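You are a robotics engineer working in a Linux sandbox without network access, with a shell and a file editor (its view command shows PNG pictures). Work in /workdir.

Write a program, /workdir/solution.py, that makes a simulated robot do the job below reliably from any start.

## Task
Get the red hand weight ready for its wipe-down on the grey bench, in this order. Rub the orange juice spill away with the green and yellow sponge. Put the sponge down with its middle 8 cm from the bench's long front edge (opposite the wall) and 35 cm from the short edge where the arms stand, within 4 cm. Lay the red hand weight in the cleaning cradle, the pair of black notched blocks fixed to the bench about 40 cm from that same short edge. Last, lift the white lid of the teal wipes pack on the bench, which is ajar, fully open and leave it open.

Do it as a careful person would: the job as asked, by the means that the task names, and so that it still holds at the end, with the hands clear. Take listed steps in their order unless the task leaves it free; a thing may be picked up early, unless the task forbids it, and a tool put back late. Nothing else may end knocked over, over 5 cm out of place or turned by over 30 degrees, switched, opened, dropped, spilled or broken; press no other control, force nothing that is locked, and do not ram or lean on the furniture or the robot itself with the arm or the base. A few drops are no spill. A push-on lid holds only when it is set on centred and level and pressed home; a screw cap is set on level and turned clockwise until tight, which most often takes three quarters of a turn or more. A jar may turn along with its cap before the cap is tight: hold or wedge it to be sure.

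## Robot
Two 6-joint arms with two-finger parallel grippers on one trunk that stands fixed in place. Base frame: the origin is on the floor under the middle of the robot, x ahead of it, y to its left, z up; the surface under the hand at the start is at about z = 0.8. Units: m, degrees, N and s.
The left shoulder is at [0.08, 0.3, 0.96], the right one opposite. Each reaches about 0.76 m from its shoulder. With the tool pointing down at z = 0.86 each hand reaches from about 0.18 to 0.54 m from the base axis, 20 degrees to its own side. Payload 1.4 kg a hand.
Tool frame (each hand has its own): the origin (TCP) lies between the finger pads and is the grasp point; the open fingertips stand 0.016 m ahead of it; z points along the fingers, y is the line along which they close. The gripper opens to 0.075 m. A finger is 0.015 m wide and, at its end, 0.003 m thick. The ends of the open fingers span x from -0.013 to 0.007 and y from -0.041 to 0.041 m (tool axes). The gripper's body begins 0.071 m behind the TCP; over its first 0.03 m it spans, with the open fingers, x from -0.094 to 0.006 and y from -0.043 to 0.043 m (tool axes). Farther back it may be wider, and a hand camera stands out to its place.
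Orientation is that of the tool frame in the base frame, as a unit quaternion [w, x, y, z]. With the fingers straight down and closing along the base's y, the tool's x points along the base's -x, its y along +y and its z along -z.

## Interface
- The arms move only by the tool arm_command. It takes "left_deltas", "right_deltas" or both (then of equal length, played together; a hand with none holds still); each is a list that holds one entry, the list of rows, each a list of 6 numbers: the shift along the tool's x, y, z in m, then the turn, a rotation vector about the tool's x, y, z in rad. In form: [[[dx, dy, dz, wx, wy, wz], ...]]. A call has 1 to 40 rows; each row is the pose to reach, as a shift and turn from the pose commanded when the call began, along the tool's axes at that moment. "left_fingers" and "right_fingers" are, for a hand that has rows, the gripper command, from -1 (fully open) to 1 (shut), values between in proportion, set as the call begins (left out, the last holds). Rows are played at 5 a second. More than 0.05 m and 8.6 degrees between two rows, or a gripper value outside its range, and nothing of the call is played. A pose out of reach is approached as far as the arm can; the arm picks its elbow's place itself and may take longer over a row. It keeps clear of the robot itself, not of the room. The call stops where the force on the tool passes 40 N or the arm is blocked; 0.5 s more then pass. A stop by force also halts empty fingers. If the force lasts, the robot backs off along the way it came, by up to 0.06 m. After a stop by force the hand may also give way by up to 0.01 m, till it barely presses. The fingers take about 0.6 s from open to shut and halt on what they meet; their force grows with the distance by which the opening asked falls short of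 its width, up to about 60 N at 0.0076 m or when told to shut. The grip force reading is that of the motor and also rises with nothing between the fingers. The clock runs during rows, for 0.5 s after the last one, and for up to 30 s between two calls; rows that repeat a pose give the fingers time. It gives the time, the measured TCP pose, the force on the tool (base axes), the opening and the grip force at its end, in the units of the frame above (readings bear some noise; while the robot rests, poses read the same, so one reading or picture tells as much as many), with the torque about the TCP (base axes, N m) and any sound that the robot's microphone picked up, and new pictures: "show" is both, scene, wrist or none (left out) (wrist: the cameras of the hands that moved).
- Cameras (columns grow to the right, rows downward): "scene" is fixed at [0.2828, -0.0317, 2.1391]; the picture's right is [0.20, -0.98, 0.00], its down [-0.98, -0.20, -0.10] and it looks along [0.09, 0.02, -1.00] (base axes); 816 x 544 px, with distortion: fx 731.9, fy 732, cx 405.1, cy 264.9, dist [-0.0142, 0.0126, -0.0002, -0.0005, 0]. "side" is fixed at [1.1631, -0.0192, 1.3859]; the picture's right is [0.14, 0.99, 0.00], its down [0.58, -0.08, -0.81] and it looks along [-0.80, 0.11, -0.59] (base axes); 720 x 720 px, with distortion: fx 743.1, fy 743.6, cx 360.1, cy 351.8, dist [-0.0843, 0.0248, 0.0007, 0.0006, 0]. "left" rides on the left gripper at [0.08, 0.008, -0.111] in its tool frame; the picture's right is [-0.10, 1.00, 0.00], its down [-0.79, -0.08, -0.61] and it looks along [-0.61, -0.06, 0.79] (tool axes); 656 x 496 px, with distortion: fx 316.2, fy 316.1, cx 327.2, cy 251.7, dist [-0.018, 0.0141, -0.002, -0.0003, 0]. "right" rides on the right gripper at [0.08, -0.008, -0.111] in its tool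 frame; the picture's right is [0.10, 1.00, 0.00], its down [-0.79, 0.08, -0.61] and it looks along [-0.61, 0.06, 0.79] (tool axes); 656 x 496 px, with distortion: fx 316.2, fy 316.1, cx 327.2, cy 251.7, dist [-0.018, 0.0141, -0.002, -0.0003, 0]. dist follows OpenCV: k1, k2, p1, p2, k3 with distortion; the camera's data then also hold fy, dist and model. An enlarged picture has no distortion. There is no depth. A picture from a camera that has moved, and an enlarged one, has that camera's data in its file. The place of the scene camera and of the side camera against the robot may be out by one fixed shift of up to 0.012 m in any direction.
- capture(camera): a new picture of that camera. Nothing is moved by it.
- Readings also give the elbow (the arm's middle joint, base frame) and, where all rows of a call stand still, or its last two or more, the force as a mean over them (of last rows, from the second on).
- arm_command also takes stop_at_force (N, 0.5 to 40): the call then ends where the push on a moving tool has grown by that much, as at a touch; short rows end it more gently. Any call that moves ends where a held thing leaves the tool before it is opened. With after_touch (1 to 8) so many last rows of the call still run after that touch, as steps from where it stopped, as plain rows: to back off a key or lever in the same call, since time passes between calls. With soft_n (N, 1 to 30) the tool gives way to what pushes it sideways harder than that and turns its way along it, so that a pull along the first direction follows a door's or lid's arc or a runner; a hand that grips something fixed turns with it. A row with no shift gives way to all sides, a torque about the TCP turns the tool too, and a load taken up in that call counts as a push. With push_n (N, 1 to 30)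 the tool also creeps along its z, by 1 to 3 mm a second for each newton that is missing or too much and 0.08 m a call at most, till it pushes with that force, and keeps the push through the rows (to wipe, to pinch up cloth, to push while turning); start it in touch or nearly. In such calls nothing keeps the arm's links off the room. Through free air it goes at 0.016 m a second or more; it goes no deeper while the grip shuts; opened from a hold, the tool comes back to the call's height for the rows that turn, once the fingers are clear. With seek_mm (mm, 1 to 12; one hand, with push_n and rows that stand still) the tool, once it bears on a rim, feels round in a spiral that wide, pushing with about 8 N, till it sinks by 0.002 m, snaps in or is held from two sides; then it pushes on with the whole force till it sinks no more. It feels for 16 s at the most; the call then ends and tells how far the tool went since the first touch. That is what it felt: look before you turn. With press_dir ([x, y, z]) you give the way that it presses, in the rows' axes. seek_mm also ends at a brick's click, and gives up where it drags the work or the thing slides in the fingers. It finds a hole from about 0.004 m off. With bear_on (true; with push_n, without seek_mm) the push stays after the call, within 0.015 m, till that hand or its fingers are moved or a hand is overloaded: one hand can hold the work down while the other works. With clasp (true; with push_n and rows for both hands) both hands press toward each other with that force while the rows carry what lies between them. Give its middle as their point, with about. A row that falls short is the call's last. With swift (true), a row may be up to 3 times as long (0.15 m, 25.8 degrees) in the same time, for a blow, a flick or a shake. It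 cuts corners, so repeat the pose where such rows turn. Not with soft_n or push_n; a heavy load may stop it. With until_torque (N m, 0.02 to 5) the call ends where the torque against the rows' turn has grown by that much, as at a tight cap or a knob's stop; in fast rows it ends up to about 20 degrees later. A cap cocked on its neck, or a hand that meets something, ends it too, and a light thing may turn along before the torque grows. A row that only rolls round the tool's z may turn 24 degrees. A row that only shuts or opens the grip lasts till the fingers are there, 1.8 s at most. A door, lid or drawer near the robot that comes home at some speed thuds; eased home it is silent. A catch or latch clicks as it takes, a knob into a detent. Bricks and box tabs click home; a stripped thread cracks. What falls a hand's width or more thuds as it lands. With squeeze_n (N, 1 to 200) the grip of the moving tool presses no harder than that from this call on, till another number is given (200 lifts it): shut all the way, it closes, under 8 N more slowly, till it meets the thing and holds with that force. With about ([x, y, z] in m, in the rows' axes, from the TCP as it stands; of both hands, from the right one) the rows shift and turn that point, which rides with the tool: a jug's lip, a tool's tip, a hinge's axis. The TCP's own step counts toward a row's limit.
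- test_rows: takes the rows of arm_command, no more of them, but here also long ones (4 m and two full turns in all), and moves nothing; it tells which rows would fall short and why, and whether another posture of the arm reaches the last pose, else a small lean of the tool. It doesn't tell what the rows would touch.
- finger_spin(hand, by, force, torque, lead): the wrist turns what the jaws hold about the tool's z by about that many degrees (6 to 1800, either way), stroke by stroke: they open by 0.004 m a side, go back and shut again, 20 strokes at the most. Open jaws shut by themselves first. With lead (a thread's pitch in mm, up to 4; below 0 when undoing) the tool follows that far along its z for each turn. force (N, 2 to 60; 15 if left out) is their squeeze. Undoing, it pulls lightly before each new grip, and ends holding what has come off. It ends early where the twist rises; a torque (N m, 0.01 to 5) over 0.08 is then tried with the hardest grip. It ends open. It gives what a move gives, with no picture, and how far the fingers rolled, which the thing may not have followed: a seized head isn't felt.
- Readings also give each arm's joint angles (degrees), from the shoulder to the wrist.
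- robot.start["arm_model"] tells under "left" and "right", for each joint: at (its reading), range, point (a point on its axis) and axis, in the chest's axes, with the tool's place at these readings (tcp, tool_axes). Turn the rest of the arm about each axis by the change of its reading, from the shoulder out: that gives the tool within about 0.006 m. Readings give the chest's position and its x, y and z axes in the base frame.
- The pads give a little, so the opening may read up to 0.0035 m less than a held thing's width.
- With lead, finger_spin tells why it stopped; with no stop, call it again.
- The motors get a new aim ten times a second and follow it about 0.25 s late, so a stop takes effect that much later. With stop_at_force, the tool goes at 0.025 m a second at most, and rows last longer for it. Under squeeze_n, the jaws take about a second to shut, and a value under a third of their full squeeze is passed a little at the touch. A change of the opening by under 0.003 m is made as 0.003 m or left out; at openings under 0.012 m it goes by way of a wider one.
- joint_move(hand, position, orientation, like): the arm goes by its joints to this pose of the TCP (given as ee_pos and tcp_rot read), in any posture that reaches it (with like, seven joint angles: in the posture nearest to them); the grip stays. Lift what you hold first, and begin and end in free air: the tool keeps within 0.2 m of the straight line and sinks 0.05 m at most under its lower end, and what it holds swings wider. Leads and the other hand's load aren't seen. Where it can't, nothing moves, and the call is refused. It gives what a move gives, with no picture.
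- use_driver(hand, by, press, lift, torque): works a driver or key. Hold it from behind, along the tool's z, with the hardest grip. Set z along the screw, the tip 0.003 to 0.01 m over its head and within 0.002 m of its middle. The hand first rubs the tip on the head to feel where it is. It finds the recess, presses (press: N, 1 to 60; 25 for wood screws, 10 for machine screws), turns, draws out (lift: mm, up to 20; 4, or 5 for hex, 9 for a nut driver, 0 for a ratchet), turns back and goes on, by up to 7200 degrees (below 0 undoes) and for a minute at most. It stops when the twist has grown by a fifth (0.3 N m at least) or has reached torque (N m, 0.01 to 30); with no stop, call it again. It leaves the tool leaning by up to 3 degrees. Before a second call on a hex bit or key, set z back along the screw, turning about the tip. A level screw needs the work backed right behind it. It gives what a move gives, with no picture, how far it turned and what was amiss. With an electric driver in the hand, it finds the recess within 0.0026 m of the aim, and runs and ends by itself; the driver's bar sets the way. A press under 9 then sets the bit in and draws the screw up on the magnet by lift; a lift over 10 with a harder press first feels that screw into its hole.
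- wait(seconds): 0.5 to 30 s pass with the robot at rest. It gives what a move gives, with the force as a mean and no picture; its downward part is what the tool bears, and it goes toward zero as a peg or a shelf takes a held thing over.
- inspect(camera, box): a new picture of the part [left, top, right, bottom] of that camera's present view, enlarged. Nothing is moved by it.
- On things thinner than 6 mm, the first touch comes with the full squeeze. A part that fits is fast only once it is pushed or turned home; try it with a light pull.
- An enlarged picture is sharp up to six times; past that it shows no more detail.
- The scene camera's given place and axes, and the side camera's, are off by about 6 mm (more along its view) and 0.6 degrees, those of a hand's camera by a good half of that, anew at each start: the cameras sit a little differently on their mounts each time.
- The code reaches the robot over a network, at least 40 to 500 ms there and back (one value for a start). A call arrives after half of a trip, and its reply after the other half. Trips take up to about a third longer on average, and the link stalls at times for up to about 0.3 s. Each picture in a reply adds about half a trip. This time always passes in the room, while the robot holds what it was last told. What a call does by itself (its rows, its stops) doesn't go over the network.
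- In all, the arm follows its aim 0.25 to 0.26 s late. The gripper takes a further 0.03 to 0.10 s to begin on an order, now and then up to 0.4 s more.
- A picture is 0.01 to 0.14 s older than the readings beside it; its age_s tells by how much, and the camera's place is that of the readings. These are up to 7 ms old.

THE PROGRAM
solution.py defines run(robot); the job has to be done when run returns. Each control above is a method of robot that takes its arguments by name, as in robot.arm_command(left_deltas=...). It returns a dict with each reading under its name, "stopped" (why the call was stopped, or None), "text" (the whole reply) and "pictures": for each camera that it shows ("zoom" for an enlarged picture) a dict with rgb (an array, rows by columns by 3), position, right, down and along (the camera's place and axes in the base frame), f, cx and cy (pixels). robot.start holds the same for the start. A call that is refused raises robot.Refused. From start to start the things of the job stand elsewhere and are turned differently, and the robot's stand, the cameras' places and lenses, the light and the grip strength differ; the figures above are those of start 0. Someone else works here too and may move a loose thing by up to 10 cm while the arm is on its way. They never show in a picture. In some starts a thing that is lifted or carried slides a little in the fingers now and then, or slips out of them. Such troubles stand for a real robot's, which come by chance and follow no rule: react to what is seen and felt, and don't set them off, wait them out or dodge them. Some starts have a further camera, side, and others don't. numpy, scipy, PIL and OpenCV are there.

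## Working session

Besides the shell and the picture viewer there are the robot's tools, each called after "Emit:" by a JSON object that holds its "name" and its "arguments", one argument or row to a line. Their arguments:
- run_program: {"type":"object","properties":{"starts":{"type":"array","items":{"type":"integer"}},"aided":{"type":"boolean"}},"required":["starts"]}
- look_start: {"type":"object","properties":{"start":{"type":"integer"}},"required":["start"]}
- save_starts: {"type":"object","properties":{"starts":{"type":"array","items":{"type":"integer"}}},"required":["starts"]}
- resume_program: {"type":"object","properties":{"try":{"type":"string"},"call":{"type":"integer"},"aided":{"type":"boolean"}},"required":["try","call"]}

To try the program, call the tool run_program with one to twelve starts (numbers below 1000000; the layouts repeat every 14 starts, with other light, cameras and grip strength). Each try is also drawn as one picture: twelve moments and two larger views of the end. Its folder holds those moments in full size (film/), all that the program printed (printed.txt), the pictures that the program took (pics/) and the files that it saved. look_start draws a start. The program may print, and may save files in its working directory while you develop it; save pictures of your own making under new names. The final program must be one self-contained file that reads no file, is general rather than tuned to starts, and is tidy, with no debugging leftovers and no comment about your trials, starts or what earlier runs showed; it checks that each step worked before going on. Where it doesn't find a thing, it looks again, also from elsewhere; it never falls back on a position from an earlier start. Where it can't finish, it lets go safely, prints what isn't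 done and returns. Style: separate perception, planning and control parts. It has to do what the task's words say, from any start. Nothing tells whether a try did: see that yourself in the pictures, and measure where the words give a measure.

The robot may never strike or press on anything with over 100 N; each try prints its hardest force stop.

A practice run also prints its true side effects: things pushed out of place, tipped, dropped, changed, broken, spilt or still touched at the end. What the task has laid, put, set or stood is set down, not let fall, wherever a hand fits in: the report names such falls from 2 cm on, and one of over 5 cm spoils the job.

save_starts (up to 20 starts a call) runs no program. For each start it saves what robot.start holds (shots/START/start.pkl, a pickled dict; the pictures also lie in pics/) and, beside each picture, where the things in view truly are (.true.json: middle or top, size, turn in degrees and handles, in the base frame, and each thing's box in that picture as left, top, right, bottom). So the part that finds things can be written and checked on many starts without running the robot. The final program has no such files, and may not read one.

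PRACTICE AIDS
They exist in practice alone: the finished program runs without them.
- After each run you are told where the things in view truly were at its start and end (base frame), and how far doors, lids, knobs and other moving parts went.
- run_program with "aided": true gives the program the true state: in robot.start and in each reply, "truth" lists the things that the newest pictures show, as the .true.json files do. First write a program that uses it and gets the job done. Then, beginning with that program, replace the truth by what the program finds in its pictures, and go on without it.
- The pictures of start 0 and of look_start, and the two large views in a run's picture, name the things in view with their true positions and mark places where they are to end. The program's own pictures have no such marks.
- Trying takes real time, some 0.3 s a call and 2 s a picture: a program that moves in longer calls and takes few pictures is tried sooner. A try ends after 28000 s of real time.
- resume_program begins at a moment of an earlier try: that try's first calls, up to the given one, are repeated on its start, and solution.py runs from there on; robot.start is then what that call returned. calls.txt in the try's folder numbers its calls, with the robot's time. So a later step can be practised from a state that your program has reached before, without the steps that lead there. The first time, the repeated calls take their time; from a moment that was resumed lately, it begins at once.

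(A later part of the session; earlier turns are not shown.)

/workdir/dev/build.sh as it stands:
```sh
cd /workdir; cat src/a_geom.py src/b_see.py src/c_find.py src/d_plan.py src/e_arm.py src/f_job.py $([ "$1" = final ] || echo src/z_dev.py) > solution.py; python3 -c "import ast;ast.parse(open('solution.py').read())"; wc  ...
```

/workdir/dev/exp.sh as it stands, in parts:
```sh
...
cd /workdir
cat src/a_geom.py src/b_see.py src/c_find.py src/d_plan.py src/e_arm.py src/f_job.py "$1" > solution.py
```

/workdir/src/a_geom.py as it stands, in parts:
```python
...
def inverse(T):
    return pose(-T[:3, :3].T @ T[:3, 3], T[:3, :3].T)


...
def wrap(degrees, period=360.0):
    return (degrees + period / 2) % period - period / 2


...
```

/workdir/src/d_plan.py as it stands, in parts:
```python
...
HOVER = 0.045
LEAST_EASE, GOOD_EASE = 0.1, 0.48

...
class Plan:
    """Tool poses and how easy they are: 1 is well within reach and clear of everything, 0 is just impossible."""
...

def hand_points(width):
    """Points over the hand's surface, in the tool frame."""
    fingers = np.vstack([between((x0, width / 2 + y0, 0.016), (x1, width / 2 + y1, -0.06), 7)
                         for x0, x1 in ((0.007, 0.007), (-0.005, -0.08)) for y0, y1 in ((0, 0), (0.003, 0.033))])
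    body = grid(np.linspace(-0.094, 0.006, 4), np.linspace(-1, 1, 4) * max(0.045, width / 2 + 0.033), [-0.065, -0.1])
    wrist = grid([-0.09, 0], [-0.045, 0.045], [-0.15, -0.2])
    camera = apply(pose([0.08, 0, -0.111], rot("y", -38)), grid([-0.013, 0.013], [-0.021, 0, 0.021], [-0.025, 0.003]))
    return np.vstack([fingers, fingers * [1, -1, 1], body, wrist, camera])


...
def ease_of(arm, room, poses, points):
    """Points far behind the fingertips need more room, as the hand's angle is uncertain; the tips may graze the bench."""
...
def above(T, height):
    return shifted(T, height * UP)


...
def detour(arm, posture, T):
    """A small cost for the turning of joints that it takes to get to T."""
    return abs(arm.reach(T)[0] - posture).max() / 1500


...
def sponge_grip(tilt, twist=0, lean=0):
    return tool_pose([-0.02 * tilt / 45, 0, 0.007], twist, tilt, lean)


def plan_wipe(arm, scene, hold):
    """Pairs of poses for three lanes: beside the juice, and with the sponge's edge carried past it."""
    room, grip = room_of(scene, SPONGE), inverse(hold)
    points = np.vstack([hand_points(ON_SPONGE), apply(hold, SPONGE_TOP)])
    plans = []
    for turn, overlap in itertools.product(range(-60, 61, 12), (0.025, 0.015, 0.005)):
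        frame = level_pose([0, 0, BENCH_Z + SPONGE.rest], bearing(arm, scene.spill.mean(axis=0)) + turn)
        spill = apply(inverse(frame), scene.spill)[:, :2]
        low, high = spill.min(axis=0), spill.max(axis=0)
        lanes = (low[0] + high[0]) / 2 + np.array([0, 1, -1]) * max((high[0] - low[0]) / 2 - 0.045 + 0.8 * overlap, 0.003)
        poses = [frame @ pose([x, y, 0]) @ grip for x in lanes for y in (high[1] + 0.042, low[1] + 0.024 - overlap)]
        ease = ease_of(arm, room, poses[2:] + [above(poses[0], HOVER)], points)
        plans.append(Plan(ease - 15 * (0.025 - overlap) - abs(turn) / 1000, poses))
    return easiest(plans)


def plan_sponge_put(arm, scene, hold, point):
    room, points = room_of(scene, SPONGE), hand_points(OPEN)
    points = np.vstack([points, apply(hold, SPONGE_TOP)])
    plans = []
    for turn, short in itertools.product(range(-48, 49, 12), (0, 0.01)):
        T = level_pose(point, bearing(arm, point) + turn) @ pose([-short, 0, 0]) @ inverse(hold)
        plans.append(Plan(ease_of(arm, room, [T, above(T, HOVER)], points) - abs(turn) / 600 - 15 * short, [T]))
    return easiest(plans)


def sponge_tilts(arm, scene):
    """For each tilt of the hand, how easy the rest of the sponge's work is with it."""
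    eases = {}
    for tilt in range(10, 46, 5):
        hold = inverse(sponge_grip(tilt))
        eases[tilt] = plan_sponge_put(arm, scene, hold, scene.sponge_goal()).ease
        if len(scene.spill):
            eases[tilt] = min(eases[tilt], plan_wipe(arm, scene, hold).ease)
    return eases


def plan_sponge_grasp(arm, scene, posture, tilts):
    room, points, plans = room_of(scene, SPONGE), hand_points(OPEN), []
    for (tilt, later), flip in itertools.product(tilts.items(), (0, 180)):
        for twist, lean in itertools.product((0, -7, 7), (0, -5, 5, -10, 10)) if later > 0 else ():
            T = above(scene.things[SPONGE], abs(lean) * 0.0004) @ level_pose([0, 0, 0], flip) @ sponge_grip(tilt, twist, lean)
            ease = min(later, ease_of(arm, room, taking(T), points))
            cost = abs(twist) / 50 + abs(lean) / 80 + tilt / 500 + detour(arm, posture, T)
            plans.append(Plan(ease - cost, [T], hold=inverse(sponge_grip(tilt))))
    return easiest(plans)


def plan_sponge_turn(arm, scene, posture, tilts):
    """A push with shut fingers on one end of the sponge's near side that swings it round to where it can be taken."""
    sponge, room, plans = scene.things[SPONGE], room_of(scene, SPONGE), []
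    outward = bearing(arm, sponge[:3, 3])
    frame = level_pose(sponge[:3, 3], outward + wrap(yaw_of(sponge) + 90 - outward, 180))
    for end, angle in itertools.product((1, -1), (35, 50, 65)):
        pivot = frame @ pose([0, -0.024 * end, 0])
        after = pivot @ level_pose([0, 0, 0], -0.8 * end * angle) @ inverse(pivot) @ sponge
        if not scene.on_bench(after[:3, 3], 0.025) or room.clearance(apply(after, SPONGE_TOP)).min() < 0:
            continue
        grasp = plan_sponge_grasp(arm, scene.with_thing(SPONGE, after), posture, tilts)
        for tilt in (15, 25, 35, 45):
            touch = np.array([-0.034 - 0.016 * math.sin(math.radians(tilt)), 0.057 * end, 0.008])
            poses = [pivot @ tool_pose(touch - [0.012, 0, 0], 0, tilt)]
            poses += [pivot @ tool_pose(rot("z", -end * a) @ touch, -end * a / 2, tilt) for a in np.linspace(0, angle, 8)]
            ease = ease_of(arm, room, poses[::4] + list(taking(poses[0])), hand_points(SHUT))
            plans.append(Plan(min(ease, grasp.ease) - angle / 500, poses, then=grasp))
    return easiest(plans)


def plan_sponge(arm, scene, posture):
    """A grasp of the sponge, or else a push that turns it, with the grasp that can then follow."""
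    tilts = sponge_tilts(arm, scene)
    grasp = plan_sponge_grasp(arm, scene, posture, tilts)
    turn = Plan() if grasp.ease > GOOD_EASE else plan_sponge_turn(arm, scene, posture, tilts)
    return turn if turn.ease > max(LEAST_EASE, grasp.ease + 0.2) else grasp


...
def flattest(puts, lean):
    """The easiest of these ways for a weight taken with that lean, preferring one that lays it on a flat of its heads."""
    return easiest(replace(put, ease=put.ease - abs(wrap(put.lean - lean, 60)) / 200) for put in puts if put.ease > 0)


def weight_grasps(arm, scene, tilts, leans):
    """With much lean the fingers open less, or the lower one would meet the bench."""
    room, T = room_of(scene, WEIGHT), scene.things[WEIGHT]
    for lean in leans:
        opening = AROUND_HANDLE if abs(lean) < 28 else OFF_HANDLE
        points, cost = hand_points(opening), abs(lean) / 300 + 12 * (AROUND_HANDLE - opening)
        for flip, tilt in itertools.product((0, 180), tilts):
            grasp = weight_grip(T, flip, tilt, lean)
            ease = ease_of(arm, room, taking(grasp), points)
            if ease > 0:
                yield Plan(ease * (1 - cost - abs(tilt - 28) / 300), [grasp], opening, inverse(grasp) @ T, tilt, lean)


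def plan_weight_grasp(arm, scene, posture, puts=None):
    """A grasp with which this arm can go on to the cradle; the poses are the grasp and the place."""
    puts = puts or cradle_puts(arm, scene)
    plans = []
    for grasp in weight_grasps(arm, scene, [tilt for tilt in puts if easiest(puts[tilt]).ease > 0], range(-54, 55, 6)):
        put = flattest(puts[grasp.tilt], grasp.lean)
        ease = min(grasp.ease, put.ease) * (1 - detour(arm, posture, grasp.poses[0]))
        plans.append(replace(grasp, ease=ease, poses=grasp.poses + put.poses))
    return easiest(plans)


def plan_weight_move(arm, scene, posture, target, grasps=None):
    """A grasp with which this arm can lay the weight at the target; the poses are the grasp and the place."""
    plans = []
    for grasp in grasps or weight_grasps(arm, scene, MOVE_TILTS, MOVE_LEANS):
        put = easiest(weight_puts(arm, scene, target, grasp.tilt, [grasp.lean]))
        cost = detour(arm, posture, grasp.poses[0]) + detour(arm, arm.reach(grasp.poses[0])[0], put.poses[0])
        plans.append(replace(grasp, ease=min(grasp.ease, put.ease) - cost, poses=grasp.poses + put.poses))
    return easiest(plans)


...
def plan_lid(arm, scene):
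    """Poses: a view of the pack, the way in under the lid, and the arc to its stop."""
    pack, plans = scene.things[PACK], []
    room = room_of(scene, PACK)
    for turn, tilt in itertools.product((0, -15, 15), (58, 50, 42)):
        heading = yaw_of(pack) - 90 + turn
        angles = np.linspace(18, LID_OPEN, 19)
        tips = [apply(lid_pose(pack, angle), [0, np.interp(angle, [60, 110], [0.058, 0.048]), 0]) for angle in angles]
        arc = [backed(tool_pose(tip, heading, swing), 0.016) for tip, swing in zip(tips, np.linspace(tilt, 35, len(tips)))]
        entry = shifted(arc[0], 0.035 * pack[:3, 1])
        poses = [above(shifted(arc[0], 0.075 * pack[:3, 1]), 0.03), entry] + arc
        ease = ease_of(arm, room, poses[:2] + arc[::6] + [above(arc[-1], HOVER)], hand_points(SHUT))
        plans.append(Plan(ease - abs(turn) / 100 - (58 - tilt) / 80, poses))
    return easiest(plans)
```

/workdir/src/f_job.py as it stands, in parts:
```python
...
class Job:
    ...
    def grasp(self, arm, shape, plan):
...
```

View /workdir/runs/017_start6/film.png

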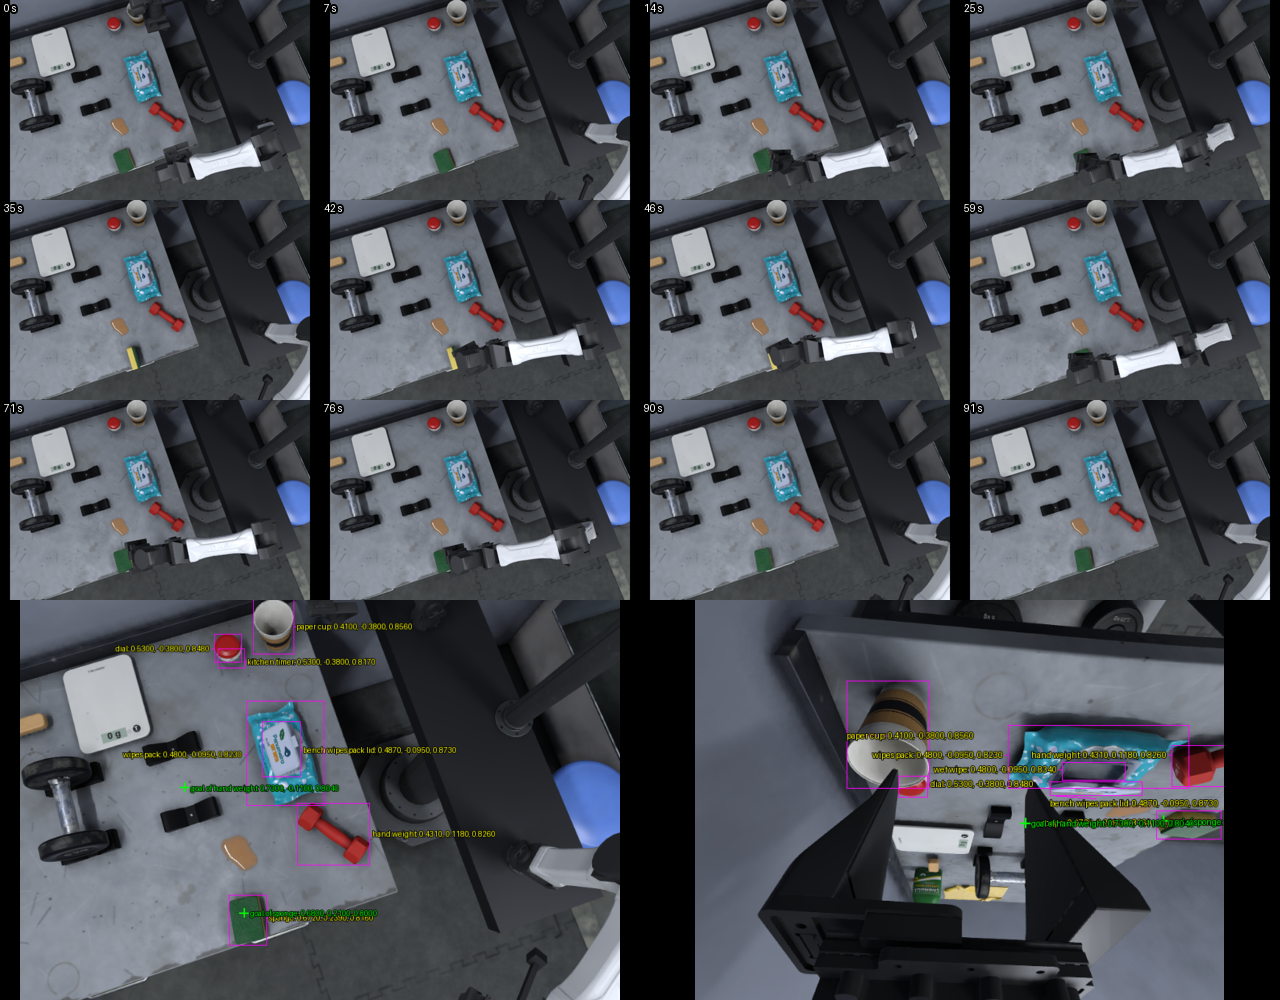

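```bash
cd /workdir; python3 - <<'E'
s=open('src/d_plan.py').read()
def rep(a,b,n=1):
    global s
    assert s.count(a)==n,(a,s.count(a)); s=s.replace(a,b)
rep('LEAST_EASE, GOOD_EASE = 0.1, 0.48','LEAST_EASE, GOOD_EASE = 0.04, 0.48')
rep('''def hand_points(width):''','''def less(ease, cost):
    """An ease lessened by a share of itself, so that a cost never makes a possible plan impossible."""
    return ease * (1 - cost) if ease > 0 else ease


def hand_points(width):''')
rep("Plan(ease - 15 * (0.025 - overlap) - abs(turn) / 1000, poses)","Plan(less(ease, 20 * (0.025 - overlap) + abs(turn) / 800), poses)")
rep("Plan(ease_of(arm, room, [T, above(T, HOVER)], points) - abs(turn) / 600 - 15 * short, [T])","Plan(less(ease_of(arm, room, [T, above(T, HOVER)], points), abs(turn) / 500 + 20 * short), [T])")
rep("for tilt in range(10, 46, 5):\n        hold","for tilt in range(10, 51, 5):\n        hold")
rep("Plan(ease - cost, [T], hold=inverse(sponge_grip(tilt)))","Plan(less(ease, cost), [T], hold=inverse(sponge_grip(tilt)))")
rep("for tilt in (15, 25, 35, 45):","for tilt in (15, 25, 35, 45, 55):")
rep("Plan(min(ease, grasp.ease) - angle / 500, poses, then=grasp)","Plan(less(min(ease, grasp.ease), angle / 400), poses, then=grasp)")
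rep("return turn if turn.ease > max(LEAST_EASE, grasp.ease + 0.2) else grasp","return turn if turn.ease > max(LEAST_EASE, 1.5 * grasp.ease) else grasp")
rep("put.ease - abs(wrap(put.lean - lean, 60)) / 200) for put in puts if put.ease > 0)","less(put.ease, abs(wrap(put.lean - lean, 60)) / 150)) for put in puts)")
rep("yield Plan(ease * (1 - cost - abs(tilt - 28) / 300), [grasp]","yield Plan(less(ease, cost + abs(tilt - 28) / 300), [grasp]")
rep("ease = min(grasp.ease, put.ease) * (1 - detour(arm, posture, grasp.poses[0]))","ease = less(min(grasp.ease, put.ease), detour(arm, posture, grasp.poses[0]))")
rep("ease=min(grasp.ease, put.ease) - cost, poses","ease=less(min(grasp.ease, put.ease), cost), poses")
rep("for turn, tilt in itertools.product((0, -15, 15), (58, 50, 42)):","for turn, tilt, last_tilt in itertools.product((0, -15, 15, -30, 30), (58, 50, 42), (35, 48)):")
rep("np.linspace(tilt, 35, len(tips))","np.linspace(tilt, last_tilt, len(tips))")
rep("Plan(ease - abs(turn) / 100 - (58 - tilt) / 80, poses)","Plan(less(ease, abs(turn) / 75 + (58 - tilt) / 80 + (last_tilt - 35) / 80), poses)")
open('src/d_plan.py','w').write(s)
E
cd dev; export OMP_NUM_THREADS=1; time python3 tsim.py 0 280 > /tmp/sim.txt; cut -d' ' -f1,2 /tmp/sim.txt | sort | uniq -c; grep FAIL /tmp/sim.txt
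```

```text
     10 FAIL sponge
      9 LOW |
    261 ok |
FAIL sponge -3.57 bare -3.57 | 10 #52 S | S [0.74 0.28] -81 W [0.48 0.27] 103
FAIL sponge -5.15 bare -5.15 | 6 #62 S | S [0.75 0.22] -86 W [0.43 0.12] 126
FAIL sponge -3.94 bare -3.89 | 10 #66 S | S [0.73 0.27] -81 W [0.48 0.27] 103
FAIL sponge -4.96 bare -4.96 | 6 #76 S | S [0.74 0.19] -86 W [0.43 0.12] 126
FAIL sponge -3.72 bare -3.72 | 6 #118 S | S [0.74 0.21] -86 W [0.43 0.12] 126
FAIL sponge -0.29 bare 0.68 | 8 #120 S | S [0.55 0.1 ] -7 W [0.38 0.1 ] 113 | nostage
FAIL sponge -3.16 bare -3.16 | 6 #160 S | S [0.73 0.22] -86 W [0.43 0.12] 126
FAIL sponge -2.76 bare -2.27 | 10 #164 S | S [0.72 0.2 ] -81 W [0.48 0.27] 103
FAIL sponge -3.43 bare -3.43 | 6 #272 S | S [0.71 0.21] -86 W [0.43 0.12] 126
FAIL sponge -1.35 bare -1.35 | 13 #279 S | S [0.71 0.14] -68 W [0.38 0.14] -71
real	4m46.094s
user	9m26.071s
sys	0m1.227s
```

```bash
cd /workdir; sh dev/build.sh
```

```text
1479 solution.py
```

Emit:
{"name": "run_program", "arguments": {
  "starts": [11,10,6,8,9],
  "aided": true
}}

```text
start 11: the program ran to its end; ended at 171 s after 82 calls; force stops 0; side effects: none; picture: runs/018_start11/film.png
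truly, at the start (base frame, m): sponge middle [0.52, 0.125, 0.816]; hand weight middle [0.442, 0.274, 0.826], turned -168.0 degrees; right cleaning cradle top [0.73, -0.06, 0.804], turned 90.0 degrees; bench wipes pack lid middle [0.487, -0.045, 0.873], turned to 30.0 degrees (shut 0.0, open 150.0); paper cup middle [0.41, -0.33, 0.856], turned 90.0 degrees; dial middle [0.53, -0.33, 0.848], turned to 0.0 degrees (shut 0.0, open 355.0); kitchen timer middle [0.53, -0.33, 0.817], turned -180.0 degrees; wet wipe middle [0.48, -0.045, 0.834], its own corners [[0.498, 0.035, 0.833], [0.462, 0.035, 0.834], [0.462, -0.125, 0.834], [0.498, -0.125, 0.833]], 39% lying open; wipes pack middle [0.48, -0.045, 0.823], turned 180.0 degrees; right bench drawer middle [0.627, 0.17, 0.66], slid to 0.0 (shut 0.0, open 0.36)
truly, at the end (base frame, m): sponge middle [0.669, 0.277, 0.816]; cleaning bench top top [1.03, -0.04, 0.8], turned 90.0 degrees; hand weight middle [0.73, -0.068, 0.832], turned 0.0 degrees; right cleaning cradle top [0.73, -0.06, 0.804], turned 90.0 degrees; bench wipes pack lid middle [0.554, -0.045, 0.865], turned to 150.0 degrees (shut 0.0, open 150.0); paper cup middle [0.41, -0.33, 0.856], turned 90.0 degrees; dial middle [0.53, -0.33, 0.848], turned to 0.0 degrees (shut 0.0, open 355.0); kitchen timer middle [0.53, -0.33, 0.817], turned -180.0 degrees; wet wipe middle [0.482, -0.045, 0.834], its own corners [[0.499, 0.035, 0.833], [0.463, 0.034, 0.834], [0.464, -0.126, 0.834], [0.5, -0.125, 0.833]], 39% lying open; wipes pack middle [0.482, -0.045, 0.823], turned -180.0 degrees
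truly, parts that move: bench wipes pack lid turns from 0 (shut) to 150 (open) degrees: 30 at the start, 30 to 150 on the way, 150 at the end; dial turns from 0 (shut) to 355 (open) degrees: 0 at the start, 0 to 0 on the way, 0 at the end; right bench drawer slides from 0 (shut) to 360 (open) mm: 0 at the start, 0 to 0 on the way, 0 at the end; kitchen scale tare button slides from 0 (shut) to 2 (open) mm: -0 at the start, -0 to -0 on the way, -0 at the end
0, 3.0] w 0.0375 g 5.6 off [ 1.1 -1.   2.4] [-0.  -0.5  0.1] q [-3. 59. 56. 32. -1.  2.]
   [27] survey sponge T([0.668, 0.279, 0.816] yaw 3) weight T([0.439, 0.275, 0.826] yaw 102) pack T([0.479, -0.045, 0.8] yaw 89) cradle T([0.728, -0.06, 0.8] yaw 90) goal [0.676 0.265]
   [28] look_for_spill clean
[28|71s] cradle_weight
[28|71s] bring_weight left .
   [32] sight err [-4.9  9.4  2.2] [ 0.6 -6.3  0.4] mount [  80.2    9.3 -108.1] bias [0. 0. 0. 0. 0. 0.]
   [35] sight err [-4.6  8.1  3.4] [ 1.2 -5.5  0. ] mount [  80.2    9.3 -108.1] bias [-0.1  0.   0.   0.   0.1  0. ]
   [35] approach Plan(0.78 t35 l0) q [ 4. 34. 99. 48. 35. 81.] tilt 35
   [38] grasp p [0.439 0.277 0.826] F [2.1, 1.4, 2.7] w 0.0294 g 49.8 off [-0.1  0.1 -1.8] [0.  0.4 0.2]
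   [39] check_landed p [0.411 0.155 0.826] F [-1.9, 1.8, -1.8] w 0.0294 g 50.3 off [-4.5  0.5 -1.7] [0.2 0.6 0.2] q [-30.  34.  98.  48. -31. -81.]
   [44] survey sponge T([0.668, 0.279, 0.816] yaw 3) weight T([0.408, 0.136, 0.826] yaw 52) pack T([0.479, -0.046, 0.8] yaw 89) cradle T([0.728, -0.06, 0.8] yaw 90) goal [0.676 0.265]
   [45] look_for_spill clean
[45|106s] cradle_weight
[45|106s] bring_weight right .
   [49] sight err [-10.    2.3   4.7] [ 1.  -0.7 -3.8] mount [  75.8   -7.6 -107.5] bias [0. 0. 0. 0. 0. 0.]
   [53] sight err [-11.7   3.8   3.4] [ 0.5 -0.7 -3.7] mount [  75.7   -7.3 -108.4] bias [-0.3  0.1 -0.7  0.5  0.2 -0.2]
   [53] approach Plan(0.65 t35 l6) q [48. 51. 70. 25. -9. -3.] tilt 35
   [56] grasp p [0.408 0.139 0.83 ] F [-2.4, -3.3, 1.7] w 0.0292 g 50.1 off [1.1 3.3 2. ] [ 0.5 -0.3  0.4]
   [57] check_landed p [ 0.728 -0.061  0.837] F [4.3, 3.0, -0.3] w 0.0292 g 50.6 off [0.7 0.3 6.3] [ 0.5 -0.3 -0. ] q [ 17.  73.  48.   1. -24. -82.]
   [58] measure_overhang -0.008568688038008625
   [63] survey sponge T([0.668, 0.279, 0.816] yaw 3) weight T([0.733, -0.069, 0.826] yaw 91) pack T([0.479, -0.046, 0.8] yaw 89) cradle T([0.728, -0.06, 0.8] yaw 90) goal [0.676 0.265]
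   [64] look_for_spill clean
[64|144s] open_lid
   [68] sight err [ 0.1 13.9  5.2] [ 2.4 -0.6 -5.4] mount [  75.7   -7.3 -108.4] bias [0. 0. 0. 0. 0. 0.]
   [72] sight err [-2.3 15.2  4.7] [ 2.1 -1.4 -6. ] mount [  75.7   -7.3 -108.4] bias [-0.  -0.2  0.   0.   0.5 -0.1]
   [80] survey sponge T([0.668, 0.279, 0.816] yaw 3) weight T([0.733, -0.069, 0.826] yaw 91) pack T([0.48, -0.046, 0.8] yaw 90) cradle T([0.728, -0.06, 0.8] yaw 90) goal [0.676 0.265]
   [81] look_for_spill clean
   [82] measure_lid 150.0
All done.
calls 82 real 392

start 10: the program ran to its end; ended at 278 s after 141 calls; force stops 0; side effects: none; picture: runs/018_start10/film.png
truly, at the start (base frame, m): sponge middle [0.68, 0.262, 0.816]; hand weight middle [0.476, 0.274, 0.826], turned 13.0 degrees; right cleaning cradle top [0.73, -0.06, 0.804], turned 90.0 degrees; bench wipes pack lid middle [0.487, -0.045, 0.873], turned to 30.0 degrees (shut 0.0, open 150.0); paper cup middle [0.41, -0.33, 0.856], turned 90.0 degrees; dial middle [0.53, -0.33, 0.848], turned to 0.0 degrees (shut 0.0, open 355.0); kitchen timer middle [0.53, -0.33, 0.817], turned -180.0 degrees; wet wipe middle [0.48, -0.045, 0.834], its own corners [[0.498, 0.035, 0.833], [0.462, 0.035, 0.834], [0.462, -0.125, 0.834], [0.498, -0.125, 0.833]], 39% lying open; wipes pack middle [0.48, -0.045, 0.823], turned 180.0 degrees; right bench drawer middle [0.627, 0.17, 0.66], slid to 0.0 (shut 0.0, open 0.36)
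truly, at the end (base frame, m): sponge middle [0.69, 0.265, 0.816]; hand weight middle [0.729, -0.055, 0.833], turned -179.0 degrees; right cleaning cradle top [0.73, -0.06, 0.804], turned 90.0 degrees; bench wipes pack lid middle [0.555, -0.045, 0.865], turned to 150.0 degrees (shut 0.0, open 150.0); paper cup middle [0.41, -0.33, 0.856], turned 90.0 degrees; dial middle [0.53, -0.33, 0.848], turned to 0.0 degrees (shut 0.0, open 355.0); kitchen timer middle [0.53, -0.33, 0.817], turned -180.0 degrees; wet wipe middle [0.482, -0.045, 0.834], its own corners [[0.5, 0.035, 0.833], [0.465, 0.035, 0.834], [0.465, -0.125, 0.834], [0.5, -0.125, 0.833]], 42% lying open; wipes pack middle [0.482, -0.045, 0.823], turned -180.0 degrees
truly, parts that move: bench wipes pack lid turns from 0 (shut) to 150 (open) degrees: 30 at the start, 30 to 150 on the way, 150 at the end; dial turns from 0 (shut) to 355 (open) degrees: 0 at the start, 0 to 0 on the way, 0 at the end; right bench drawer slides from 0 (shut) to 360 (open) mm: 0 at the start, 0 to 0 on the way, 0 at the end; kitchen scale tare button slides from 0 (shut) to 2 (open) mm: -0 at the start, -0 to -0 on the way, -0 at the end; middle bench drawer slides from 0 (shut) to 360 (open) mm: 0 at the start, 0 to 0 on the way, 0 at the end
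w 90) goal [0.689 0.263]
   [79] look_for_spill clean
[79|167s] cradle_weight
[79|167s] bring_weight left .
   [83] sight err [ 4.7  9.4 -1.3] [-1.1  0.4 -0.5] mount [  80.6   10.4 -105.1] bias [0. 0. 0. 0. 0. 0.]
   [87] sight err [ 6.4  9.9 -0.7] [-0.4  1.1 -0.5] mount [  80.6   10.4 -105.1] bias [-0.1  0.  -0.  -0.   0.1 -0.7]
   [87] approach Plan(0.90 t26 l12) q [-11.  46.  77.  39.  22.  78.] tilt 28
   [93] grasp p [0.567 0.187 0.827] F [-2.7, 0.9, 1.0] w 0.0292 g 56.5 off [-0.4  1.  -0.7] [ 0.2  0.1 -0.1]
   [94] check_landed p [0.408 0.155 0.827] F [-3.0, -1.1, -3.4] w 0.0292 g 55.9 off [-0.6  0.8 -1.1] [-0.1  0.  -0. ] q [-20.  20. 118.  29.  25.  90.]
   [99] survey sponge T([0.697, 0.268, 0.816] yaw 176) weight T([0.412, 0.153, 0.826] yaw 71) pack T([0.488, -0.042, 0.8] yaw 90) cradle T([0.735, -0.056, 0.8] yaw 90) goal [0.689 0.263]
   [100] look_for_spill clean
[100|206s] cradle_weight
[100|206s] bring_weight right .
   [104] sight err [ 10.5 -16.5 -10. ] [-4.1  3.3 -1.1] mount [ 76.   -8.1 -99.3] bias [0. 0. 0. 0. 0. 0.]
   [107] sight err [ 13.2 -16.4 -12.3] [-4.2  3.9 -0.9] mount [ 75.6  -8.  -99.2] bias [ 0.   0.  -0.2  0.   0.   0. ]
   [107] approach Plan(0.67 t35 l12) q [ 49.  53.  66.  26. -22. -13.] tilt 37
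   [112] grasp p [0.412 0.152 0.829] F [-0.8, -1.1, 0.3] w 0.0292 g 55.7 off [0.6 0.1 1.6] [-0.2 -0.1 -0.1]
   [113] check_landed p [ 0.738 -0.054  0.843] F [8.0, 3.6, -0.4] w 0.0292 g 56.1 off [ 4.2  3.3 12.1] [-1.6 -2.6  1.3] q [ 20.  67.  56.  -7. -21. -77.]
   [114] measure_overhang 0.01452068850479906
   [115] check_landed p [ 0.737 -0.065  0.842] F [-1.9, 0.6, 2.8] w 0.0292 g 55.9 off [ 3.6  6.  11.2] [-1.1 -2.6  1.8] q [ 19.  66.  59.  -8. -22. -78.]
   [116] measure_overhang 0.0030777590260179857
   [121] survey sponge T([0.697, 0.268, 0.816] yaw 176) weight T([0.738, -0.051, 0.826] yaw 90) pack T([0.488, -0.042, 0.8] yaw 90) cradle T([0.735, -0.056, 0.8] yaw 90) goal [0.689 0.263]
   [122] look_for_spill clean
[122|249s] open_lid
   [126] sight err [ 24.4  -6.2 -20.2] [-2.9  3.7 -1.2] mount [ 75.6  -8.  -99.2] bias [0. 0. 0. 0. 0. 0.]
   [129] sight err [ 24.5  -6.6 -20. ] [-2.6  3.5 -0.6] mount [ 75.6  -8.  -99.2] bias [ 0.2 -0.4  0.   0.5  0.4  0. ]
   [139] survey sponge T([0.697, 0.268, 0.816] yaw 176) weight T([0.738, -0.051, 0.826] yaw 90) pack T([0.489, -0.042, 0.8] yaw 90) cradle T([0.735, -0.056, 0.8] yaw 90) goal [0.689 0.263]
   [140] look_for_spill clean
   [141] measure_lid 150.0
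All done.
calls 141 real 587

start 6: the program ran to its end; ended at 207 s after 88 calls; force stops 0; side effects: none; picture: runs/018_start6/film.png
truly, at the start (base frame, m): sponge middle [0.673, 0.244, 0.816]; cleaning bench top top [1.03, -0.09, 0.8], turned 90.0 degrees; hand weight middle [0.431, 0.118, 0.826], turned 36.0 degrees; right cleaning cradle top [0.73, -0.11, 0.804], turned 90.0 degrees; bench wipes pack lid middle [0.487, -0.095, 0.873], turned to 30.0 degrees (shut 0.0, open 150.0); paper cup middle [0.41, -0.38, 0.856], turned 90.0 degrees; dial middle [0.53, -0.38, 0.848], turned to 0.0 degrees (shut 0.0, open 355.0); kitchen timer middle [0.53, -0.38, 0.817], turned -180.0 degrees; wet wipe middle [0.48, -0.095, 0.834], its own corners [[0.498, -0.015, 0.833], [0.462, -0.015, 0.834], [0.462, -0.175, 0.834], [0.498, -0.175, 0.833]], 39% lying open; wipes pack middle [0.48, -0.095, 0.823], turned 180.0 degrees; right bench drawer middle [0.627, 0.12, 0.66], slid to 0.0 (shut 0.0, open 0.36)
truly, at the end (base frame, m): sponge middle [0.691, 0.217, 0.816]; cleaning bench top top [1.03, -0.09, 0.8], turned 90.0 degrees; hand weight middle [0.73, -0.103, 0.832], turned -180.0 degrees; right cleaning cradle top [0.73, -0.11, 0.804], turned 90.0 degrees; bench wipes pack lid middle [0.554, -0.095, 0.865], turned to 150.0 degrees (shut 0.0, open 150.0); paper cup middle [0.41, -0.38, 0.856], turned 90.0 degrees; dial middle [0.53, -0.38, 0.848], turned to 0.0 degrees (shut 0.0, open 355.0); kitchen timer middle [0.53, -0.38, 0.817], turned -180.0 degrees; wet wipe middle [0.482, -0.095, 0.834], its own corners [[0.5, -0.015, 0.833], [0.464, -0.015, 0.834], [0.464, -0.175, 0.834], [0.5, -0.175, 0.833]], 39% lying open; wipes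 pack middle [0.482, -0.095, 0.823], turned 180.0 degrees
truly, parts that move: bench wipes pack lid turns from 0 (shut) to 150 (open) degrees: 30 at the start, 30 to 150 on the way, 150 at the end; dial turns from 0 (shut) to 355 (open) degrees: 0 at the start, 0 to 0 on the way, 0 at the end; right bench drawer slides from 0 (shut) to 360 (open) mm: 0 at the start, 0 to 0 on the way, 0 at the end; middle bench drawer slides from 0 (shut) to 360 (open) mm: 0 at the start, 0 to 0 on the way, 0 at the end; kitchen scale tare button slides from 0 (shut) to 2 (open) mm: -0 at the start, -0 to -0 on the way, -0 at the end
 g 5.4 off [ 1.4 -3.5  1.3] [-0.5 -0.6 -0.3]
   [33] slide p [0.666 0.157 0.824] F [-8.6, -1.1, 4.4] w 0.0388 g 5.2 off [ 1.7 -4.   1. ] [-0.1 -0.5 -0.2]
   [35] look_for_spill (array([0.02 , 0.015]), array([0.634, 0.035]))
[35|94s] wipe left 6
   [36] check_landed p [0.644 0.084 0.822] F [-6.2, 1.5, 7.0] w 0.0388 g 5.1 off [ 0.7 -1.8 -0.7] [-0.1 -0.3 -0.5] q [-16.  52.  74.   7.  14.  15.]
   [37] slide p [0.641 0.084 0.82 ] F [-9.0, -1.6, 6.5] w 0.0388 g 5.9 off [-2.3 -1.2 -3.1] [ 0.3  0.3 -0.2]
   [38] slide p [0.644 0.083 0.82 ] F [-8.6, -2.0, 6.5] w 0.0388 g 5.7 off [-1.7 -1.1 -3.5] [ 0.1  0.7 -0.1]
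   [39] slide p [0.64  0.086 0.82 ] F [-5.8, -1.4, 5.6] w 0.0388 g 5.8 off [-0.5 -1.6 -2.8] [ 0.1  0.3 -0.3]
   [41] look_for_spill clean
   [42] check_landed p [0.664 0.197 0.83 ] F [-3.2, 0.1, 4.2] w 0.0385 g 5.2 off [ 3.2 -1.   6.6] [-0.  -1.1 -0. ] q [-8. 48. 81.  0. -1.  2.]
   [47] survey sponge T([0.693, 0.199, 0.816] yaw 173) weight T([0.432, 0.101, 0.826] yaw 126) pack T([0.48, -0.115, 0.8] yaw 90) cradle T([0.731, -0.131, 0.8] yaw 90) goal [0.682 0.194]
   [48] look_for_spill clean
[48|130s] cradle_weight
[48|130s] bring_weight right .
   [52] sight err [  2.7 -24.5   2.1] [-0.8  1.2 -1. ] mount [  79.6  -10.4 -105.1] bias [0. 0. 0. 0. 0. 0.]
   [55] sight err [  2.8 -25.    0.8] [-0.9  1.3 -1.1] mount [  79.6  -10.9 -106.1] bias [ 0.1  0.   0.  -0.1  0.   0. ]
   [55] approach Plan(0.66 t10 l-18) q [ 52.  55.  61.  43.  -5. -76.] tilt 21
   [60] grasp p [0.432 0.101 0.828] F [-0.8, -2.7, 2.4] w 0.0287 g 58.2 off [ 1.   0.6 -0.3] [ 0.2 -0.4  0. ]
   [62] check_landed p [ 0.731 -0.13   0.835] F [-3.3, -0.7, 0.9] w 0.0287 g 58.3 off [2.  0.5 3.6] [-0.7 -1.1 -0. ] q [ 18.  68.  53.  11.  23. 102.]
   [63] measure_overhang None
   [68] survey sponge T([0.693, 0.199, 0.816] yaw 173) weight T([0.733, -0.125, 0.826] yaw 90) pack T([0.48, -0.115, 0.8] yaw 90) cradle T([0.731, -0.131, 0.8] yaw 90) goal [0.682 0.194]
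   [69] look_for_spill clean
[69|174s] open_lid
   [73] sight err [  9.  -18.3  -5.6] [-0.   0.9 -1.5] mount [  79.6  -10.9 -106.1] bias [0. 0. 0. 0. 0. 0.]
   [76] sight err [  9.7 -20.1  -5.8] [ 0.5  0.7 -0.8] mount [  79.6  -10.9 -106.1] bias [ 0.2  0.   0.   0.   0.  -0. ]
   [86] survey sponge T([0.693, 0.199, 0.816] yaw 173) weight T([0.733, -0.125, 0.826] yaw 90) pack T([0.482, -0.115, 0.8] yaw 90) cradle T([0.731, -0.131, 0.8] yaw 90) goal [0.682 0.194]
   [87] look_for_spill clean
   [88] measure_lid 150.0
All done.
calls 88 real 492

start 8: the program ran to its end; ended at 193 s after 85 calls; force stops 0; side effects: none; picture: runs/018_start8/film.png
truly, at the start (base frame, m): sponge middle [0.567, 0.156, 0.816]; hand weight middle [0.384, 0.102, 0.826], turned 23.0 degrees; right cleaning cradle top [0.73, -0.16, 0.804], turned 90.0 degrees; bench wipes pack lid middle [0.487, -0.145, 0.873], turned to 30.0 degrees (shut 0.0, open 150.0); paper cup middle [0.41, -0.43, 0.856], turned 90.0 degrees; wet wipe middle [0.48, -0.145, 0.834], its own corners [[0.498, -0.065, 0.833], [0.462, -0.065, 0.834], [0.462, -0.225, 0.834], [0.498, -0.225, 0.833]], 39% lying open; wipes pack middle [0.48, -0.145, 0.823], turned 180.0 degrees; dial middle [0.53, -0.43, 0.848], turned to 0.0 degrees (shut 0.0, open 355.0); kitchen timer middle [0.53, -0.43, 0.817], turned -180.0 degrees; right bench drawer middle [0.627, 0.07, 0.66], slid to 0.0 (shut 0.0, open 0.36); kitchen scale tare button middle [0.795, -0.314, 0.819], slid to -0.0 (shut 0.0, open 0.002)
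truly, at the end (base frame, m): sponge middle [0.68, 0.164, 0.816]; hand weight middle [0.73, -0.169, 0.832], turned 0.0 degrees; right cleaning cradle top [0.73, -0.16, 0.804], turned 90.0 degrees; bench wipes pack lid middle [0.554, -0.145, 0.865], turned to 150.0 degrees (shut 0.0, open 150.0); paper cup middle [0.41, -0.43, 0.856], turned 90.0 degrees; wet wipe middle [0.482, -0.145, 0.834], its own corners [[0.5, -0.065, 0.833], [0.464, -0.065, 0.834], [0.464, -0.225, 0.834], [0.5, -0.225, 0.833]], 39% lying open; wipes pack middle [0.482, -0.145, 0.823], turned -180.0 degrees; dial middle [0.53, -0.43, 0.848], turned to 0.0 degrees (shut 0.0, open 355.0); kitchen timer middle [0.53, -0.43, 0.817], turned -180.0 degrees
truly, parts that move: bench wipes pack lid turns from 0 (shut) to 150 (open) degrees: 30 at the start, 30 to 150 on the way, 150 at the end; dial turns from 0 (shut) to 355 (open) degrees: 0 at the start, 0 to 0 on the way, 0 at the end; right bench drawer slides from 0 (shut) to 360 (open) mm: 0 at the start, 0 to 0 on the way, 0 at the end; kitchen scale tare button slides from 0 (shut) to 2 (open) mm: -0 at the start, -0 to -0 on the way, -0 at the end
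 34. 108.  -5. -10. -10.] tilt 50
   [29] grasp p [0.542 0.15  0.827] F [-3.0, 0.9, 1.8] w 0.0388 g 6.2 off [ 4.7 -0.9  4.2] [-0.5 -1.1 -0.2]
[29|68s] wipe left 4
   [30] check_landed p [0.66  0.119 0.824] F [-6.2, 1.3, 4.9] w 0.0388 g 6.0 off [1.3 1.8 0.7] [ 0.1 -0.5 -0.4] q [-14.  60.  61.  15.   7.   5.]
   [31] slide p [0.66  0.118 0.823] F [-12.9, 0.5, 4.8] w 0.0388 g 5.8 off [2.  1.3 0.1] [-0.  -0.2 -0.1]
   [32] slide p [0.673 0.112 0.823] F [-6.4, -0.9, 4.3] w 0.0388 g 6.1 off [2.4 1.2 0.2] [-0.1 -0.2 -0.1]
   [33] slide p [0.648 0.124 0.824] F [4.0, -3.9, 3.5] w 0.0388 g 6.2 off [1.8 1.2 1.1] [-0.1 -0.1 -0.3]
   [35] look_for_spill clean
   [36] check_landed p [0.65  0.157 0.827] F [-4.9, 2.4, 3.8] w 0.0388 g 6.1 off [1.5 0.  3.8] [ 0.  -0.4  0. ] q [-12.  55.  70.  11.  -1.  -1.]
   [41] survey sponge T([0.672, 0.156, 0.816] yaw 166) weight T([0.367, 0.038, 0.826] yaw 84) pack T([0.476, -0.157, 0.8] yaw 90) cradle T([0.725, -0.17, 0.8] yaw 91) goal [0.67  0.152]
   [42] look_for_spill clean
[42|111s] cradle_weight
[42|111s] bring_weight right .
   [46] sight err [ -9.1 -10.4   5.1] [2.4 1.4 0.3] mount [  74.9   -7.7 -101.8] bias [0. 0. 0. 0. 0. 0.]
   [50] sight err [ -8.2 -11.8   3.1] [2.  0.5 0.2] mount [  74.9   -7.7 -101.8] bias [0. 0. 0. 0. 0. 0.]
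   [53] sight err [ -8.2 -12.9   4.3] [ 1.4 -0.5 -0. ] mount [  74.9   -7.7 -101.8] bias [0. 0. 0. 0. 0. 0.]
   [53] approach Plan(0.72 t35 l12) q [ 40.  42.  86.  33. -31. -34.] tilt 37
   [58] grasp p [0.368 0.04  0.828] F [-2.2, -1.5, 0.9] w 0.0287 g 57.0 off [1.3 3.2 0.2] [ 0.4 -0.2 -0.1]
   [59] check_landed p [ 0.725 -0.174  0.831] F [1.4, 1.3, -2.6] w 0.0287 g 56.9 off [ 0.7 -2.9 -0.1] [ 0.4 -0.2 -0.7] q [  8.  69.  49.  14. -28. -84.]
   [60] measure_overhang -0.008574066751889584
   [65] survey sponge T([0.672, 0.156, 0.816] yaw 166) weight T([0.731, -0.179, 0.826] yaw 91) pack T([0.476, -0.157, 0.8] yaw 90) cradle T([0.725, -0.17, 0.8] yaw 91) goal [0.67  0.152]
   [66] look_for_spill clean
[66|160s] open_lid
   [70] sight err [-1.9 -6.7  2.1] [ 1.9 -0.5  0.6] mount [  74.9   -7.7 -101.8] bias [0. 0. 0. 0. 0. 0.]
   [73] sight err [ 0.1 -8.9  1.1] [ 2.1 -0.5  1. ] mount [  74.9   -7.7 -101.8] bias [0.1 0.  0.  0.2 0.2 0.2]
   [83] survey sponge T([0.672, 0.156, 0.816] yaw 166) weight T([0.731, -0.179, 0.826] yaw 91) pack T([0.478, -0.157, 0.8] yaw 90) cradle T([0.725, -0.17, 0.8] yaw 91) goal [0.67  0.152]
   [84] look_for_spill clean
   [85] measure_lid 150.0
All done.
calls 85 real 416

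start 9: the program ran to its end; ended at 89 s after 44 calls; force stops 0; side effects: sponge tipped; sponge was laid on the spill, not wiped over it; picture: runs/018_start9/film.png
truly, at the start (base frame, m): sponge middle [0.386, 0.164, 0.816]; cleaning bench top top [0.98, -0.14, 0.8], turned 90.0 degrees; hand weight middle [0.42, 0.05, 0.826], turned 90.0 degrees; right cleaning cradle top [0.68, -0.16, 0.804], turned 90.0 degrees; bench wipes pack lid middle [0.437, -0.145, 0.873], turned to 30.0 degrees (shut 0.0, open 150.0); paper cup middle [0.36, -0.43, 0.856], turned 90.0 degrees; dial middle [0.48, -0.43, 0.848], turned to 0.0 degrees (shut 0.0, open 355.0); wet wipe middle [0.43, -0.145, 0.834], its own corners [[0.448, -0.065, 0.833], [0.412, -0.065, 0.834], [0.412, -0.225, 0.834], [0.448, -0.225, 0.833]], 39% lying open; wipes pack middle [0.43, -0.145, 0.823], turned 180.0 degrees; kitchen timer middle [0.48, -0.43, 0.817], turned -180.0 degrees; kitchen scale tare button middle [0.745, -0.314, 0.819], slid to -0.0 (shut 0.0, open 0.002); right bench drawer middle [0.577, 0.07, 0.66], slid to 0.0 (shut 0.0, open 0.36); kitchen scale middle [0.8, -0.4, 0.809], turned 180.0 degrees
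truly, at the end (base frame, m): sponge middle [0.391, 0.164, 0.833]; cleaning bench top top [0.98, -0.14, 0.8], turned 90.0 degrees; hand weight middle [0.42, 0.05, 0.826], turned 90.0 degrees; right cleaning cradle top [0.68, -0.16, 0.804], turned 90.0 degrees; bench wipes pack lid middle [0.437, -0.145, 0.873], turned to 30.0 degrees (shut 0.0, open 150.0); paper cup middle [0.36, -0.43, 0.856], turned 90.0 degrees; wet wipe middle [0.43, -0.145, 0.834], its own corners [[0.448, -0.065, 0.833], [0.412, -0.065, 0.834], [0.412, -0.225, 0.834], [0.448, -0.225, 0.833]], 39% lying open; dial middle [0.48, -0.43, 0.848], turned to 0.0 degrees (shut 0.0, open 355.0); wipes pack middle [0.43, -0.145, 0.823], turned 180.0 degrees; kitchen timer middle [0.48, -0.43, 0.817], turned -180.0 degrees
truly, parts that move: bench wipes pack lid turns from 0 (shut) to 150 (open) degrees: 30 at the start, 30 to 30 on the way, 30 at the end; dial turns from 0 (shut) to 355 (open) degrees: 0 at the start, 0 to 0 on the way, 0 at the end; kitchen scale tare button slides from 0 (shut) to 2 (open) mm: -0 at the start, -0 to -0 on the way, -0 at the end; right bench drawer slides from 0 (shut) to 360 (open) mm: 0 at the start, 0 to 0 on the way, 0 at the end
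   [3] survey sponge T([0.375, 0.177, 0.816] yaw 62) weight T([0.41, 0.06, 0.826] yaw -0) pack T([0.421, -0.139, 0.8] yaw 90) cradle T([0.677, -0.153, 0.8] yaw 90) goal [0.618 0.174]
   [3] look_for_spill (array([0.078, 0.091]), array([0.595, 0.05 ]))
[3|6s] use_sponge
   [7] sight err [ -6.   14.9 -12.4] [ 0.1  0.6 -0.1] mount [  80.2    9.2 -107.4] bias [0. 0. 0. 0. 0. 0.]
   [10] sight err [-6.5 18.  -9.4] [0.3 0.5 0.5] mount [  80.2    9.2 -107.4] bias [-0.1  0.   0.   0.  -0.3  0.1]
   [10] approach Plan(0.33 t0.0 l0.0) q [-39.  26. 111.  45. -40. -94.] tilt 40
   [14] grasp p [0.369 0.161 0.823] F [-1.5, 2.6, 2.7] w 0.0385 g 5.6 off [ 2.6 -0.2 -0.1] [ 0.  -0.7  0.1]
[14|34s] wipe left 4
   STOP 15 stopped in row 4 (left hand): the held thing left the tool; the commanded pose is now the measured one
Setback: stopped in row 4 (left hand): the held thing left the tool; the commanded pose is now the measured one
Setback: not found: sponge
Setback: not found: sponge
Setback: not found: sponge
Not done: rub the spill away; put the sponge down at its place; lay the weight in the cradle; open the lid
calls 44 real 205
```

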